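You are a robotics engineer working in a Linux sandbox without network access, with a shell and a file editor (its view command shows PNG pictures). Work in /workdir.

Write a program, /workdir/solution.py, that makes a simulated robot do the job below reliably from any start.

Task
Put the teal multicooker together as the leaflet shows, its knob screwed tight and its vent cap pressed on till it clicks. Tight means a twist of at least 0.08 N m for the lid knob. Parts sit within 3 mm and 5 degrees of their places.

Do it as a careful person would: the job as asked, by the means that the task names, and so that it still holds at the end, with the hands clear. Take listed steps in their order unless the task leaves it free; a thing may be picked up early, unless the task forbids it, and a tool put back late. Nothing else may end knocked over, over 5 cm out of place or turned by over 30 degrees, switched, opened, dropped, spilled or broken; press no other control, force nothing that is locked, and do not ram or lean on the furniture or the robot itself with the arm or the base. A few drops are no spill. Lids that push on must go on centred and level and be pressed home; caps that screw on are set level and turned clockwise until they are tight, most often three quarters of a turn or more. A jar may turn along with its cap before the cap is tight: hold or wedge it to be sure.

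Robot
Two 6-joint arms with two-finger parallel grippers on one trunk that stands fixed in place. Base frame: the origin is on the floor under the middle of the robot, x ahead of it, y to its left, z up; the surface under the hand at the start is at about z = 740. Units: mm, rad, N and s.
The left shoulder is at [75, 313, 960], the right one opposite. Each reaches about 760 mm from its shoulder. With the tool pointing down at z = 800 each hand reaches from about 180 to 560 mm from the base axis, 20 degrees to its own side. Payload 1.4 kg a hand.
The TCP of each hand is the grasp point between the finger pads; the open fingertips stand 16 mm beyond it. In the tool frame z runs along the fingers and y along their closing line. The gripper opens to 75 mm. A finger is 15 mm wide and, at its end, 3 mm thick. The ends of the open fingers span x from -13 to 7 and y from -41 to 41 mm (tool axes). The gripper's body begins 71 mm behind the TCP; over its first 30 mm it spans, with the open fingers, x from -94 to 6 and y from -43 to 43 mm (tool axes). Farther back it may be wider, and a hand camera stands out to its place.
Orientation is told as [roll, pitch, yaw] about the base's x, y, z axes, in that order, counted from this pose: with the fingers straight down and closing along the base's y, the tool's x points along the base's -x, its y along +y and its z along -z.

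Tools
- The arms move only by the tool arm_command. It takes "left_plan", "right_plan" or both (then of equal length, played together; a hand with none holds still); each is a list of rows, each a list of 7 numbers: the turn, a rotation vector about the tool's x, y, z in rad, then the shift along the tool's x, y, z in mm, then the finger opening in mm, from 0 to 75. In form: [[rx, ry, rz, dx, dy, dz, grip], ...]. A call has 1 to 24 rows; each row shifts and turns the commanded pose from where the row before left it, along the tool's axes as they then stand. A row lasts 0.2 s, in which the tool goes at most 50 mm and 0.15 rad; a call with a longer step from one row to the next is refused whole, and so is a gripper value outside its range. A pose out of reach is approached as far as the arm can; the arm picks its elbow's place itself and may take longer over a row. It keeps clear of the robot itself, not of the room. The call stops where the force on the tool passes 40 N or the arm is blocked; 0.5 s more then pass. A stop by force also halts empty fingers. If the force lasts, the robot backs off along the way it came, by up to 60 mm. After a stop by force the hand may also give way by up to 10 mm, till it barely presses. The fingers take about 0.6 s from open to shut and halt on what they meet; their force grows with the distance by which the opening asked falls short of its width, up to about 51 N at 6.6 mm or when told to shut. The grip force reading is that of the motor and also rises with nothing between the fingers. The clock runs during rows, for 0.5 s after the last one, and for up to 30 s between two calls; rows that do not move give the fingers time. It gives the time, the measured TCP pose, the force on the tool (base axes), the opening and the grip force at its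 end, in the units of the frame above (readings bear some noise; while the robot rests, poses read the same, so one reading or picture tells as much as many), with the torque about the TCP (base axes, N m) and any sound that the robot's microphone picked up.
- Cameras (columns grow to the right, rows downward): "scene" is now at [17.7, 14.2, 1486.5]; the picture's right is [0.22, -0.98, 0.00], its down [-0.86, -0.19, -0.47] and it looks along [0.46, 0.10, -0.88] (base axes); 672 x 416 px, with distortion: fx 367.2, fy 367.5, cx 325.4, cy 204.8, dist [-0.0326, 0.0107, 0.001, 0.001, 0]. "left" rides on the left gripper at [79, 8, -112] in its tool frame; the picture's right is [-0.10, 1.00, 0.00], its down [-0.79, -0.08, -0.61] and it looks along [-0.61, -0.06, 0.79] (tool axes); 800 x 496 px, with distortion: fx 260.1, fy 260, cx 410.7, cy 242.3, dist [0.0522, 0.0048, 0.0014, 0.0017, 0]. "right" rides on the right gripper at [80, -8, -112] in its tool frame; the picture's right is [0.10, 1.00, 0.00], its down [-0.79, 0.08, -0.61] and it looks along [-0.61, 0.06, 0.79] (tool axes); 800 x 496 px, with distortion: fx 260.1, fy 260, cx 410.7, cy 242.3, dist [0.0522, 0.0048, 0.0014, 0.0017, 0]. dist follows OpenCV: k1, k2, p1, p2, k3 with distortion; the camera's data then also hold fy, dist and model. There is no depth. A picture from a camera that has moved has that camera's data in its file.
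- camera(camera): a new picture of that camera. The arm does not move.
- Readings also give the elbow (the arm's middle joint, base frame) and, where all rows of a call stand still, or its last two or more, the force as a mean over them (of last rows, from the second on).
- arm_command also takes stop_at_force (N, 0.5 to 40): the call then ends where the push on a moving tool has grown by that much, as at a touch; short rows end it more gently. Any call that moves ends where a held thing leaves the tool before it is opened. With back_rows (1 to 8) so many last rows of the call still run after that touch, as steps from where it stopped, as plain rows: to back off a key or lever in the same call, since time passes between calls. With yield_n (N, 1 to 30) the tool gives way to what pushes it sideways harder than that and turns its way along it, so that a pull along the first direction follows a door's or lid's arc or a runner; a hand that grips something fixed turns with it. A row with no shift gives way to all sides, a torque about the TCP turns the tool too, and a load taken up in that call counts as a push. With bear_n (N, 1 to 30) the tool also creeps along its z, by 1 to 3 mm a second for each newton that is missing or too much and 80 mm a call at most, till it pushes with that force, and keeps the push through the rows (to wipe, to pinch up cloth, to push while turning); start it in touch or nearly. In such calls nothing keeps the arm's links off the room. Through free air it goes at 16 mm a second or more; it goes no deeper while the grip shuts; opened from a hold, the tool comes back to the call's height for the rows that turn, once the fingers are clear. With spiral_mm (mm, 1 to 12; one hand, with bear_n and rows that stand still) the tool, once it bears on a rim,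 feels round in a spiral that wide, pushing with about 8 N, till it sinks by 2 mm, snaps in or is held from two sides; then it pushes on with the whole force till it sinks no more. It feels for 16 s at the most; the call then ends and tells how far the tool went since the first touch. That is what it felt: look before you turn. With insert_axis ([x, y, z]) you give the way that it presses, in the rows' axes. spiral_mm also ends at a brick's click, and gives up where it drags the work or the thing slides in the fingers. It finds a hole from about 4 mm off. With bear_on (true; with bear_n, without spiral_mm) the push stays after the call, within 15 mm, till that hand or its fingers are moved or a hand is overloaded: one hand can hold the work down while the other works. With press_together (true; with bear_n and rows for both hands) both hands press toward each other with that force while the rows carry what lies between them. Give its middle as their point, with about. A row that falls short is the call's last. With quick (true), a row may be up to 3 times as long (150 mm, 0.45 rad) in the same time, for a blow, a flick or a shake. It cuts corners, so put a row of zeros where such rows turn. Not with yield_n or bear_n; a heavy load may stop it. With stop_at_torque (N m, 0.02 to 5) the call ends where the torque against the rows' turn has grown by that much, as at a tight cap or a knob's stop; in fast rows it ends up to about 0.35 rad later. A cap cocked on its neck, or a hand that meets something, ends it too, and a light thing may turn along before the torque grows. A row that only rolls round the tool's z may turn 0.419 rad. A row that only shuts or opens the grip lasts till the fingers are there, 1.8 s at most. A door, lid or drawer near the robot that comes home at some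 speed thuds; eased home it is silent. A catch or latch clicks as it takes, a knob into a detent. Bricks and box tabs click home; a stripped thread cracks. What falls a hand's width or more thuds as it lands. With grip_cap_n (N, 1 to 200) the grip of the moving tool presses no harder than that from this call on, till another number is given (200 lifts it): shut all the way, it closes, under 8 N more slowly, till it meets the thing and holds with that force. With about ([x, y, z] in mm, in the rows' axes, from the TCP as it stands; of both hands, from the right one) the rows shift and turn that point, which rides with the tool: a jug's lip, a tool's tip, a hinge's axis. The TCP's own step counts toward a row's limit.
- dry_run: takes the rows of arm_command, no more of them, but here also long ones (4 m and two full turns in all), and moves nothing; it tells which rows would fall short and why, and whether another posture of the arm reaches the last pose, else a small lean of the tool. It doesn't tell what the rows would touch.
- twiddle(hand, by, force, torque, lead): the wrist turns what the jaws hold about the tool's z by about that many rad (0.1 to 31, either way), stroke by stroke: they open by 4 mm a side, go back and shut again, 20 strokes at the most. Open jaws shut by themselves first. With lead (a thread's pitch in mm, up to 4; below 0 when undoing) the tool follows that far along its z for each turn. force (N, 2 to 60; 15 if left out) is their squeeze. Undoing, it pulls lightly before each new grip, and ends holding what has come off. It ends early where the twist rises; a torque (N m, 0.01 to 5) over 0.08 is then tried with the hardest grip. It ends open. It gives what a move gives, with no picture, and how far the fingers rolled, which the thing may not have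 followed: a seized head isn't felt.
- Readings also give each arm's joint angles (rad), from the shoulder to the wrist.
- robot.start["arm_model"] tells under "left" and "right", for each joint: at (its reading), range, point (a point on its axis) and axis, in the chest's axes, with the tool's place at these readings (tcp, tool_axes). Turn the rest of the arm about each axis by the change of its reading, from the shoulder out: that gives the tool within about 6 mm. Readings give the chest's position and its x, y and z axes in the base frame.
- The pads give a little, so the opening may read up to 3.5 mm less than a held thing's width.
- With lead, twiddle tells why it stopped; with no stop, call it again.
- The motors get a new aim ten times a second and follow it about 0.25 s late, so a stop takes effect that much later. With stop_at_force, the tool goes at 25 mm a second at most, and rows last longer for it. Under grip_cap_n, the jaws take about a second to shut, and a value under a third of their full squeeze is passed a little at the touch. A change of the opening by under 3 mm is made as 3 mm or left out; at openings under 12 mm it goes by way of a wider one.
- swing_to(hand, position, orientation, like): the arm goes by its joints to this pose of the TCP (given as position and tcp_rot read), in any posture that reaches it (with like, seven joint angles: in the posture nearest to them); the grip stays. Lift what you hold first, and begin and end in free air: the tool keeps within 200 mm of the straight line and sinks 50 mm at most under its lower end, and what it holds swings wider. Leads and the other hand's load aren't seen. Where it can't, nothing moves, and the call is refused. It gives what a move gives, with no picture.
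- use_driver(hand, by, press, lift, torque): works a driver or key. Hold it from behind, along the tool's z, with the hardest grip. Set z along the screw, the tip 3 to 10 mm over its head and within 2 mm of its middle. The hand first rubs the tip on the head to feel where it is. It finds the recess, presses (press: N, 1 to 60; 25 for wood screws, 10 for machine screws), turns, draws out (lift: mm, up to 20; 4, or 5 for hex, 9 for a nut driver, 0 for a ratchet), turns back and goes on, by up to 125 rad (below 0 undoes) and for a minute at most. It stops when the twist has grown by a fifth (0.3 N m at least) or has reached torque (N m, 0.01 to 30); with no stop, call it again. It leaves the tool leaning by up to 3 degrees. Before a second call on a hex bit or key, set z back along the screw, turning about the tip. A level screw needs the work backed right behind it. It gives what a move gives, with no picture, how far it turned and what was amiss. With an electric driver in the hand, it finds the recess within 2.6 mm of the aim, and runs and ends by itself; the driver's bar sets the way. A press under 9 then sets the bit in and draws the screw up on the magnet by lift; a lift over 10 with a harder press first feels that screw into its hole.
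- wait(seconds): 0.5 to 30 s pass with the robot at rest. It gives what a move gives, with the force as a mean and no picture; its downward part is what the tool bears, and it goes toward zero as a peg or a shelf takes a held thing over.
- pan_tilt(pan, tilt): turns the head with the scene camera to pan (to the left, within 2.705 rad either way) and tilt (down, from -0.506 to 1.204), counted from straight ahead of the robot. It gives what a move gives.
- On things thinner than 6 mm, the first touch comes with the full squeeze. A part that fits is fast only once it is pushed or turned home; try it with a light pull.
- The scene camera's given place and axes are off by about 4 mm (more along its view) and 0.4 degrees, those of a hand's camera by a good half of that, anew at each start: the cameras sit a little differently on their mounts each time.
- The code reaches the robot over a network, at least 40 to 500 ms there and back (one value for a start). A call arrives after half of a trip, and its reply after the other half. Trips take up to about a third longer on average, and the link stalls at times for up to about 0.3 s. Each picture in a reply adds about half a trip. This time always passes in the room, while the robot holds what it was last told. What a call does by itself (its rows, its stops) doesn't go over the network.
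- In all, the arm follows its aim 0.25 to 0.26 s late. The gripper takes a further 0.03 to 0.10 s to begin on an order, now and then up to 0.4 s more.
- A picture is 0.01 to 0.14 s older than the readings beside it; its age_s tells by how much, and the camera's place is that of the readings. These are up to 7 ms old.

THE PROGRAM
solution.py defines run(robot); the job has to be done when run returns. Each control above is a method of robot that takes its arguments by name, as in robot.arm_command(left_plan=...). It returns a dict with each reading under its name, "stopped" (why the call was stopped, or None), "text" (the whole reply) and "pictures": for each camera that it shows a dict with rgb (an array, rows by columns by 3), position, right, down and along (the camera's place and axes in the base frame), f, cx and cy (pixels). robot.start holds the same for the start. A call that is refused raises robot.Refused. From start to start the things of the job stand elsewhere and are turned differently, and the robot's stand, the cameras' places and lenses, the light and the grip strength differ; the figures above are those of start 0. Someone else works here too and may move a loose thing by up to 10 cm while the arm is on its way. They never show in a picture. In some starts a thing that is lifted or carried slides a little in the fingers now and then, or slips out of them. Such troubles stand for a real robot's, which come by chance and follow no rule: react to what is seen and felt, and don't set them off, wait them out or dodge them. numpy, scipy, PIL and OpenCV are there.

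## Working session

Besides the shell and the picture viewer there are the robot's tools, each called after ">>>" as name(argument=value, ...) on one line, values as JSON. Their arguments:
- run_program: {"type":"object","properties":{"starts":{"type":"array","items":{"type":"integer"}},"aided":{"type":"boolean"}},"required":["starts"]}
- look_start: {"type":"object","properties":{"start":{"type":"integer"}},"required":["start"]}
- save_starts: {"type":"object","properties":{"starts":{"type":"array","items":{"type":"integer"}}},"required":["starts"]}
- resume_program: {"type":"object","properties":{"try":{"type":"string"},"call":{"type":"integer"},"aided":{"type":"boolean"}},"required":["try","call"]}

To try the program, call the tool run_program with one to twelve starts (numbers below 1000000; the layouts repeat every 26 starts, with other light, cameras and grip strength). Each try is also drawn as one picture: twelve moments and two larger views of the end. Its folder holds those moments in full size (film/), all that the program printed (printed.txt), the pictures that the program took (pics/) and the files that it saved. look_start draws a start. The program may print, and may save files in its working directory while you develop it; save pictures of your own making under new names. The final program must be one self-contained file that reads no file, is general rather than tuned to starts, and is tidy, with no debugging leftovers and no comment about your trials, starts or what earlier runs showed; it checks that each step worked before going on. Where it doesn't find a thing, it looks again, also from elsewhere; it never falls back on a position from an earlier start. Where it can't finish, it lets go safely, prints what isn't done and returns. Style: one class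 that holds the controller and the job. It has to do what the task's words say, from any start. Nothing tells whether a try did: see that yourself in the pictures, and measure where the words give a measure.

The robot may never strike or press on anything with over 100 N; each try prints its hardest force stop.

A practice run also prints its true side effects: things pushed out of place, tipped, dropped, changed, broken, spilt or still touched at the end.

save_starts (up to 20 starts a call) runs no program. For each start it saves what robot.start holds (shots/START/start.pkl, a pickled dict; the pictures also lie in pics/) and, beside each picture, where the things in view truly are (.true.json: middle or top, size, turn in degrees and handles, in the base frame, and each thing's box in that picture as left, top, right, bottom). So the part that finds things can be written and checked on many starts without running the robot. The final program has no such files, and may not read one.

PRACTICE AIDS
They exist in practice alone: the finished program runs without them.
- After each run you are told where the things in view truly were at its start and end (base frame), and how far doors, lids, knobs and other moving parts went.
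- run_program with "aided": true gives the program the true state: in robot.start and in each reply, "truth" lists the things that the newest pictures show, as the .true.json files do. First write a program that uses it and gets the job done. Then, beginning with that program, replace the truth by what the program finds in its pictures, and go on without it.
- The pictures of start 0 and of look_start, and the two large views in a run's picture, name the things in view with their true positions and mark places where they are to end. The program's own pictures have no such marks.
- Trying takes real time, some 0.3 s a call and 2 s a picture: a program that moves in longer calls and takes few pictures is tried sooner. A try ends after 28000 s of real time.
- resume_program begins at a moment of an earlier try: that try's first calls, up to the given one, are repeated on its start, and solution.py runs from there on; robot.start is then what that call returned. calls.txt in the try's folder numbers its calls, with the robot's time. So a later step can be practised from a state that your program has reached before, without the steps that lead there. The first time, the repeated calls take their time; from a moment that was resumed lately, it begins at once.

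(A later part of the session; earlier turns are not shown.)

```bash
cd /workdir && ls -la src dev && wc -l src/*.py && cat mk.sh && cat src/a_head.py
```

```text
dev:
total 328
drwxr-xr-x 2 agent agent   4096 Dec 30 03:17 .
drwxr-xr-x 9 agent agent   4096 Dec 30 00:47 ..
-rw-r--r-- 1 agent agent   1230 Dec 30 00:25 base.py
-rw-r--r-- 1 agent agent   2516 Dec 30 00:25 cams.pkl
-rw-r--r-- 1 agent agent 102740 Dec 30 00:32 cams2.pkl
-rw-r--r-- 1 agent agent   4594 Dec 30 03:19 dbg.py
-rw-r--r-- 1 agent agent    527 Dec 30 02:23 ed.py
-rw-r--r-- 1 agent agent    771 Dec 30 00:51 f1.py
-rw-r--r-- 1 agent agent   2734 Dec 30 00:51 f2.py
-rw-r--r-- 1 agent agent  10281 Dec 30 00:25 fit.py
-rw-r--r-- 1 agent agent   1782 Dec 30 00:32 g.json
-rw-r--r-- 1 agent agent   2300 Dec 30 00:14 lib.py
-rw-r--r-- 1 agent agent   4014 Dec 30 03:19 load.py
-rw-r--r-- 1 agent agent    431 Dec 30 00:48 mos.py
-rw-r--r-- 1 agent agent    551 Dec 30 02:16 moves.py
-rw-r--r-- 1 agent agent    383 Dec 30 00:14 p1.py
-rw-r--r-- 1 agent agent    144 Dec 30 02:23 p10.py
-rw-r--r-- 1 agent agent   1197 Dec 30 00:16 p2.py
-rw-r--r-- 1 agent agent   1196 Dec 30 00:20 p3.py
-rw-r--r-- 1 agent agent   2479 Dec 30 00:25 p4.py
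-rw-r--r-- 1 agent agent   1852 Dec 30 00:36 p5.py
-rw-r--r-- 1 agent agent    753 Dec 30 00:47 p6.py
-rw-r--r-- 1 agent agent    384 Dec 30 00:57 p7.py
-rw-r--r-- 1 agent agent   1603 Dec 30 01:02 p8.py
-rw-r--r-- 1 agent agent   1955 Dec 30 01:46 p9.py
-rw-r--r-- 1 agent agent    787 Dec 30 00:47 rec.py
-rw-r--r-- 1 agent agent   3176 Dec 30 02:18 refine.py
-rw-r--r-- 1 agent agent   1609 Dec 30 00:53 s1.py
-rw-r--r-- 1 agent agent    566 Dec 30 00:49 s2.py
-rw-r--r-- 1 agent agent   1601 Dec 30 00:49 s3.py
-rw-r--r-- 1 agent agent    588 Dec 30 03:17 show.py
-rw-r--r-- 1 agent agent    700 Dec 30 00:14 t1.py
-rw-r--r-- 1 agent agent   1068 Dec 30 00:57 t10.py
-rw-r--r-- 1 agent agent    947 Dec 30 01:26 t11.py
-rw-r--r-- 1 agent agent   1669 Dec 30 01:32 t12.py
-rw-r--r-- 1 agent agent    789 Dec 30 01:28 t13.py
-rw-r--r-- 1 agent agent    862 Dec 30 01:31 t14.py
-rw-r--r-- 1 agent agent    837 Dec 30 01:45 t15.py
-rw-r--r-- 1 agent agent    757 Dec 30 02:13 t16.py
-rw-r--r-- 1 agent agent    930 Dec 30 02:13 t17.py
-rw-r--r-- 1 agent agent   1220 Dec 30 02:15 t18.py
-rw-r--r-- 1 agent agent    535 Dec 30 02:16 t19.py
-rw-r--r-- 1 agent agent    623 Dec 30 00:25 t2.py
-rw-r--r-- 1 agent agent    456 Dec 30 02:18 t20.py
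-rw-r--r-- 1 agent agent    636 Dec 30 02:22 t21.py
-rw-r--r-- 1 agent agent   2529 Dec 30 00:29 t3.py
-rw-r--r-- 1 agent agent   1508 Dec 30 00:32 t4.py
-rw-r--r-- 1 agent agent   2737 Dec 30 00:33 t5.py
-rw-r--r-- 1 agent agent   2029 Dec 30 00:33 t6.py
-rw-r--r-- 1 agent agent   1316 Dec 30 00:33 t7.py
-rw-r--r-- 1 agent agent   1528 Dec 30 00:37 t8.py
-rw-r--r-- 1 agent agent   2009 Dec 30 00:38 t9.py
-rwxr-xr-x 1 agent agent    236 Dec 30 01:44 tr.sh
-rwxr-xr-x 1 agent agent    562 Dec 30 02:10 ts.sh

src:
total 116
drwxr-xr-x 2 agent agent  4096 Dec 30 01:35 .
drwxr-xr-x 9 agent agent  4096 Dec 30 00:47 ..
-rw-r--r-- 1 agent agent 13645 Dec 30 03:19 a_head.py
-rw-r--r-- 1 agent agent 31552 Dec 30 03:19 b_see.py
-rw-r--r-- 1 agent agent  8455 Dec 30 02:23 c_find.py
-rw-r--r-- 1 agent agent 17321 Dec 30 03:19 d_plan.py
-rw-r--r-- 1 agent agent  6566 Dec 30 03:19 e_move.py
-rw-r--r-- 1 agent agent 18721 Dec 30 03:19 f_job.py
  289 src/a_head.py
  567 src/b_see.py
  133 src/c_find.py
  269 src/d_plan.py
  122 src/e_move.py
  379 src/f_job.py
 1759 total
#!/bin/bash
# usage: mk.sh [dev files...]  (no args: final program)
cd /workdir && cat src/[a-y]_*.py "$@" > solution.py && python3 -m py_compile solution.py && wc -l solution.py
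"""Puts the mini multicooker together in the order of its leaflet.

Every part is a small solid model. The models are fitted to the edges in the
pictures, and one Kalman filter holds the parts' poses together with the errors
of the arms and cameras, so the arms are calibrated as they work. Grasps and
paths are planned on the same models. Units are mm, rad and N; poses are 4 x 4
matrices, and a part's origin is the middle of its underside.
"""
import itertools
from collections import namedtuple
from functools import partial
from types import SimpleNamespace

import cv2
import numpy as np
from scipy.spatial import ConvexHull
from scipy.spatial.transform import Rotation

HANDS = ("left", "right")
TABLE_Z = 740.0
DEG = np.pi / 180
UP = np.array([0.0, 0.0, 1.0])
FINGERS_DOWN = np.diag([-1.0, 1.0, -1.0])


# ------------------------------------------------------------------ poses

def turn(vector):
    """The matrix of a rotation vector, or of each in an array of them."""
    return Rotation.from_rotvec(np.nan_to_num(np.reshape(vector, (-1, 3)))).as_matrix().reshape(np.shape(vector) + (3,))


def turn_of(matrix):
    return Rotation.from_matrix(matrix).as_rotvec()


def frame(position=(0, 0, 0), axes=np.eye(3)):
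    position, axes = np.asarray(position, float), np.asarray(axes, float)
    pose = np.zeros(np.broadcast_shapes(position.shape[:-1], axes.shape[:-2]) + (4, 4))
    pose[..., :3, :3], pose[..., :3, 3], pose[..., 3, 3] = axes, position, 1
    return pose


def upright(position, yaw=0.0):
    return frame(position, turn(np.multiply.outer(yaw, UP)))


def invert(pose):
    return np.linalg.inv(pose)


def carry(pose, points):
    """Points (n x 3) taken through one pose or a stack of poses."""
    return np.asarray(points, float) @ np.swapaxes(pose[..., :3, :3], -1, -2) + pose[..., None, :3, 3]


def twist(six):
    return frame(six[:3], turn(six[3:]))


def twist_of(pose):
    return np.r_[pose[:3, 3], turn_of(pose[:3, :3])]


def adjoint(pose):
    """Takes a twist in the pose's own axes into the frame in which the pose is told."""
    axes = pose[:3, :3]
    return np.block([[axes, np.cross(pose[:3, 3], axes.T).T], [np.zeros((3, 3)), axes]])


def shifted(pose, by):
    return frame(by) @ pose


def between(start, end, share):
    step = turn_of(start[:3, :3].T @ end[:3, :3])
    return frame(start[:3, 3] + share * (end[:3, 3] - start[:3, 3]), start[:3, :3] @ turn(share * step))


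def along(corners, shares):
    """Points on the line through the corners (rows), from share 0 at the first to 1 at the last."""
    return np.array([np.interp(shares, np.linspace(0, 1, len(corners)), column) for column in corners.T]).T


def yaw_of(pose):
    return np.arctan2(pose[1, 0] - pose[0, 1], pose[0, 0] + pose[1, 1])


def tilt_of(pose):
    return np.arccos(np.clip(pose[2, 2], -1, 1))


def wrap(angle, period=2 * np.pi):
    return (angle + period / 2) % period - period / 2


def norm(vectors):
    return np.linalg.norm(vectors, axis=-1)


# ----------------------------------------------------------------- solids

WOOD, TEAL, RED, BLACK, WHITE, STEEL, GREY, SHADE, ROBOT = range(9)
COLOURS = np.array([[217, 184, 128], [80, 145, 128], [160, 45, 30], [35, 34, 32], [205, 195, 175],
                    [170, 163, 150], [92, 84, 72], [108, 102, 94], [35, 34, 32]], float)


def lathe(*profile, x=0.0):
    """A turned solid about an upright axis; each (r, z, colour) starts a stretch of its profile."""
    return [("cone", x, *a[:2], *b[:2], a[2]) for a, b in zip(profile, profile[1:])]


def hull(corners, colour, lines=()):
    planes = np.unique(ConvexHull(corners).equations.round(6), axis=0)
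    return [("hull", planes, colour, np.array(corners, float), list(lines))]


def prism(outline, low, high, colour, axis=0):
    """A convex outline, drawn out along an axis."""
    ends = [[np.insert(np.array(corner, float), axis, level) for corner in outline] for level in (low, high)]
    lines = [(end[i - 1], end[i]) for end in ends for i in range(len(outline))]
    return hull(ends[0] + ends[1], colour, lines + (list(zip(*ends)) if len(outline) <= 8 else []))


def box(x0, x1, y0, y1, z0, z1, colour):
    return prism([(y0, z0), (y1, z0), (y1, z1), (y0, z1)], x0, x1, colour)


def solid(pieces):
    cones = np.array([p[1:] for p in pieces if p[0] == "cone"], float).reshape(-1, 6)
    hulls = [p[1:] for p in pieces if p[0] == "hull"]
    rings = np.unique(np.vstack([cones[:, :3], cones[:, [0, 3, 4]]]), axis=0)
    around = np.arange(24) * 15 * DEG
    corners = np.vstack([h[2] for h in hulls] + [
        np.c_[x + r * np.cos(around), r * np.sin(around), np.full(24, z)] for x, r, z in rings])
    middle = (corners.min(0) + corners.max(0)) / 2
    return SimpleNamespace(
        cones=cones, hulls=[h[:2] for h in hulls], rings=rings[rings[:, 1] > 0], corners=corners,
        lines=np.array([line for h in hulls for line in h[3]], float).reshape(-1, 2, 3),
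        middle=middle, size=norm(corners - middle).max() + 1, height=corners[:, 2].max(),
        radius=norm(corners[:, :2]).max())


def first_hit(shape, eye, rays):
    """How far each unit ray from the eye runs till it meets the solid, and the colour there."""
    depth, colour = np.full(len(rays), np.inf), np.full(len(rays), WOOD)
    near = np.flatnonzero(norm(np.cross(rays, shape.middle - eye)) < shape.size)
    if not len(near):
        return depth, colour
    rays, found, colours = rays[near], [], []
    with np.errstate(all="ignore"):
        x, r0, z0, r1, z1, paint = shape.cones.T
        dr, dz = r1 - r0, z1 - z0
        u, v, w = rays.T[:, :, None]
        lift = dz * r0 + dr * (eye[2] - z0)
        a = dz ** 2 * (u * u + v * v) - (dr * w) ** 2
        b = dz ** 2 * ((eye[0] - x) * u + eye[1] * v) - lift * dr * w
        c = dz ** 2 * ((eye[0] - x) ** 2 + eye[1] ** 2) - lift ** 2
        root = np.sqrt(np.where(dz == 0, 0, b * b - a * c))
        for t in ((-b - root) / a, (-b + root) / a):
            r, z = np.hypot(eye[0] - x + t * u, eye[1] + t * v), eye[2] + t * w
            share = np.where(dz == 0, (r - r0) / dr, (z - z0) / dz)
            found.append(np.where((share >= 0) & (share <= 1) & (t > 0), t, np.inf))
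            colours.extend(paint)
        for planes, paint in shape.hulls:
            slope = rays @ planes[:, :3].T
            t = -(planes[:, :3] @ eye + planes[:, 3]) / slope
            enter, leave = np.where(slope < 0, t, 0).max(1), np.where(slope >= 0, t, np.inf).min(1)
            found.append(np.where((enter < leave) & (enter > 0), enter, np.inf)[:, None])
            colours.append(paint)
    found = np.hstack(found)
    depth[near], colour[near] = found.min(1), np.array(colours)[found.argmin(1)]
    return depth, colour


def distance_to(shape, points):
    """Distance of points from the solid's surface."""
    x, r0, z0, r1, z1, _ = shape.cones.T
    r = np.hypot(points[..., :1] - x, points[..., 1:2]) - r0
    z = points[..., 2:] - z0
    share = np.clip((r * (r1 - r0) + z * (z1 - z0)) / ((r1 - r0) ** 2 + (z1 - z0) ** 2), 0, 1)
    gap = np.hypot(r - share * (r1 - r0), z - share * (z1 - z0)).min(-1, initial=np.inf)
    for planes, _ in shape.hulls:
        over = points @ planes[:, :3].T + planes[:, 3]
        gap = np.minimum(gap, norm(np.maximum(over, 0)) if len(planes) == 6 else over.max(-1))
    return gap


def outline_points(shape, eye, spacing):
    """Points, with their directions, on all that may show as an edge from the eye."""
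    points, directions, lines = [], [], list(shape.lines)
    for x, r, z in shape.rings:
        count = int(np.clip(2 * np.pi * r / spacing, 10, 90))
        angle = np.arctan2(eye[1], eye[0] - x) + np.arange(count) * 2 * np.pi / count
        points.append(np.c_[x + r * np.cos(angle), r * np.sin(angle), np.full(count, z)])
        directions.append(np.c_[-np.sin(angle), np.cos(angle), np.zeros(count)])
    for x, r0, z0, r1, z1, _ in shape.cones:
        if abs(z1 - z0) > max(4, abs(r1 - r0)):
            grazing = (r0 + (r1 - r0) * (eye[2] - z0) / (z1 - z0)) / np.hypot(eye[0] - x, eye[1])
            for side in (-1, 1) if abs(grazing) < 1 else ():
                angle = np.arctan2(eye[1], eye[0] - x) + side * np.arccos(grazing)
                lines.append(np.array([[x + r * np.cos(angle), r * np.sin(angle), z]
                                       for r, z in ((r0, z0), (r1, z1))]))
    for start, end in lines:
        length = norm(end - start)
        count = int(min(length / spacing + 0.7, 16))
        points.append(start + np.outer((np.arange(count) + 0.5) / max(count, 1), end - start))
        directions.append(np.tile((end - start) / length, (count, 1)))
    return np.vstack(points), np.vstack(directions)


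HOLDER_X, HOLDER_TOP, VENT_X, VENT_TOP = 104.0, 60.0, 43.1, 28.7
BLADE = [(8.5, 74), (19, 91), (22.3, 101), (22, 111), (20, 123), (16, 130), (9, 134.3)]
CUP = np.array([(1, -0.85), (1, 0.85), (0.85, 1), (-0.85, 1), (-1, 0.85), (-1, -0.85), (-0.85, -1), (0.85, -1)])
LID = lathe((0, 0, STEEL), (61, 0, STEEL), (61, 7, STEEL), (69, 7, STEEL), (69, 9.6, STEEL), (42, 16, STEEL),
            (11, 18, BLACK), (11, 34, BLACK), (2.9, 34, STEEL), (2.9, 46, STEEL), (0, 46))
CAP = [(0, 0, RED), (10, 0, RED), (10, 16, RED), (8.5, 17.7, RED), (0, 17.7, RED)]
KNOB = [(0, 0, BLACK), (11, 0, BLACK), (11, 16, BLACK), (16.7, 16, BLACK), (16.7, 26.4, BLACK), (14.1, 29.9, BLACK),
        (0, 29.9, BLACK)]
CAP_ON_LID = lathe(*[(r, z + 18, colour) for r, z, colour in CAP], x=VENT_X)
KNOB_ON_LID = lathe(*[(r, z + 34, colour) for r, z, colour in KNOB[1:]])
SHAPES = {
    "cooker": solid(
        lathe((79.8, 4, TEAL), (79.8, 102.7, TEAL), (77.7, 104.8, TEAL), (66.6, 104.8, TEAL), (66.6, 101.2, STEEL),
              (66.6, 38, STEEL), (0, 38))
        + box(-125, -77, -21, 21, 30, HOLDER_TOP, WHITE) + box(77, 125, -21, 21, 30, HOLDER_TOP, WHITE)
        + box(-HOLDER_X - 15.9, -HOLDER_X + 15.9, -15.9, 15.9, HOLDER_TOP - 0.1, HOLDER_TOP + 0.1, SHADE)
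        + lathe((14, HOLDER_TOP + 0.1, SHADE), (0, HOLDER_TOP + 0.1), x=HOLDER_X)
        + box(-27.5, 27.5, -85, -74, 22, 62, WHITE)),
    "pot": solid(lathe((0, 0, BLACK), (64, 0, BLACK), (65.5, 3, BLACK), (65.5, 85, BLACK), (62.2, 85, BLACK),
                       (62.2, 4, BLACK), (0, 4))),
    "rack": solid(lathe((0, 9, STEEL), (57.6, 9, STEEL), (57.6, 11.4, STEEL), (7.9, 11.4, BLACK),
                        (7.9, 49, BLACK), (0, 49))),
    "basket": solid(lathe((0, 0, WHITE), (56, 0, WHITE), (60, 17, WHITE), (67, 18, WHITE), (67, 46, WHITE),
                          (62.5, 46, WHITE), (62.5, 22, WHITE), (53, 4, WHITE), (0, 4))),
    "lid": solid(LID + lathe((4.6, 15, GREY), (4.6, VENT_TOP - 1, STEEL), (2.6, VENT_TOP, BLACK), (0, VENT_TOP),
                             x=VENT_X)),
    "cap": solid(lathe(*CAP)),
    "knob": solid(lathe(*KNOB)),
    "cup": solid(prism(14.9 * CUP, 0, 52, GREY, axis=2) + prism(13.1 * CUP, 51.9, 52.1, BLACK, axis=2)),
    "paddle": solid(lathe((0, 0, WHITE), (12.9, 0, WHITE), (12.9, 21, WHITE), (8.3, 74, WHITE), (0, 74))
                    + prism(BLADE + [(-y, z) for y, z in reversed(BLADE)], -1.7, 1.7, WHITE)),
}
# The lid once each of these has become a part of it.
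LID_WITH = {"cap": solid(LID + CAP_ON_LID), "knob": solid(LID[:-3] + CAP_ON_LID + KNOB_ON_LID)}
# The turn after which a part looks the same again; 0 for a round one.
PERIODS = {"cooker": 360 * DEG, "lid": 360 * DEG, "cup": 90 * DEG, "paddle": 180 * DEG}

# The finger on the tool's +y side, with its pad at y = 0: sections (z, back edge, thickness), the solid
# between them, and the two edges of it that the hand camera sees.
SECTIONS = [(16.5, -8, 2.6), (-12, -28, 8.5), (-40, -60, 22), (-70, -92, 27)]
FINGER = solid([piece for pair in zip(SECTIONS, SECTIONS[1:]) for piece in hull(
    [(x, y, z) for z, back, thick in pair for x in (7.5, back) for y in (-0.3, thick)], ROBOT)])
FINGER_EDGES = [((6.5, 2.9, 12), (6.5, 7.1, -10)), ((-10.5, 0.4, 12), (-29.7, 0.4, -16))]
RAIL = solid(box(-92, 9, -62, 62, -95, -60, ROBOT))

# How a part is held: the pads' middle at this distance from its axis and height, the width between the
# fingers, their opening around it, the hand's headings in the part's frame (degrees), and a surcharge.
Grip = namedtuple("Grip", "radius height width opening headings cost", defaults=(range(0, 360, 15), 0.0))
GRIPS = {
    "cooker": [Grip(73.5, 84, 13.5, 34)],
    "pot": [Grip(63.8, 79, 3.3, 22)],
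    "rack": [Grip(0, 41, 15.4, 34)],
    "basket": [Grip(64.8, 35, 4.5, 22)],
    "lid": [Grip(0, 30, 22, 40)],
    "cap": [Grip(0, 13, 20, 38)],
    "knob": [Grip(0, 23, 33, 52)],
    "cup": [Grip(0, 44, 29.6, 46, (0, 90, 180, 270))],
    "paddle": [Grip(0, 112, 3.5, 26, (90, 270)), Grip(0, 106, 44.5, 62, (0, 180), 20.0)],
}
LID_BY_KNOB = [Grip(0, 57, 33, 52)]
PAD = np.array([-1.0, 0.0, 9.0])
WEIGHTS = {"cooker": 9.0, "pot": 1.5, "rack": 0.5, "basket": 0.7, "lid": 1.0}

# The leaflet's parts in their order: the part that each goes on, its place there, its height above that place
# where it meets the rim or pin that takes it, and where it comes to rest if it isn't pressed or screwed.
Seat = namedtuple("Seat", "under place entry proud", defaults=(0.0,))
SEATS = {
    "pot": Seat("cooker", (0, 0, 39.5), 65.3),
    "rack": Seat("pot", (0, 0, 4), 81),
    "basket": Seat("pot", (0, 0, 67), 18),
    "lid": Seat("basket", (0, 0, 39), 7),
    "cap": Seat("lid", (VENT_X, 0, 18), 10.7, 1.0),
    "knob": Seat("lid", (0, 0, 34), 12, 4.0),
    "cup": Seat("cooker", (-HOLDER_X, 0, 34.7), 25.3),
    "paddle": Seat("cooker", (HOLDER_X, 0, 34.7), 25.3),
}
KNOB_PITCH = 1.0
KNOB_HEIGHT = sum(SEATS[name].place[2] for name in ("pot", "basket", "lid", "knob"))
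```

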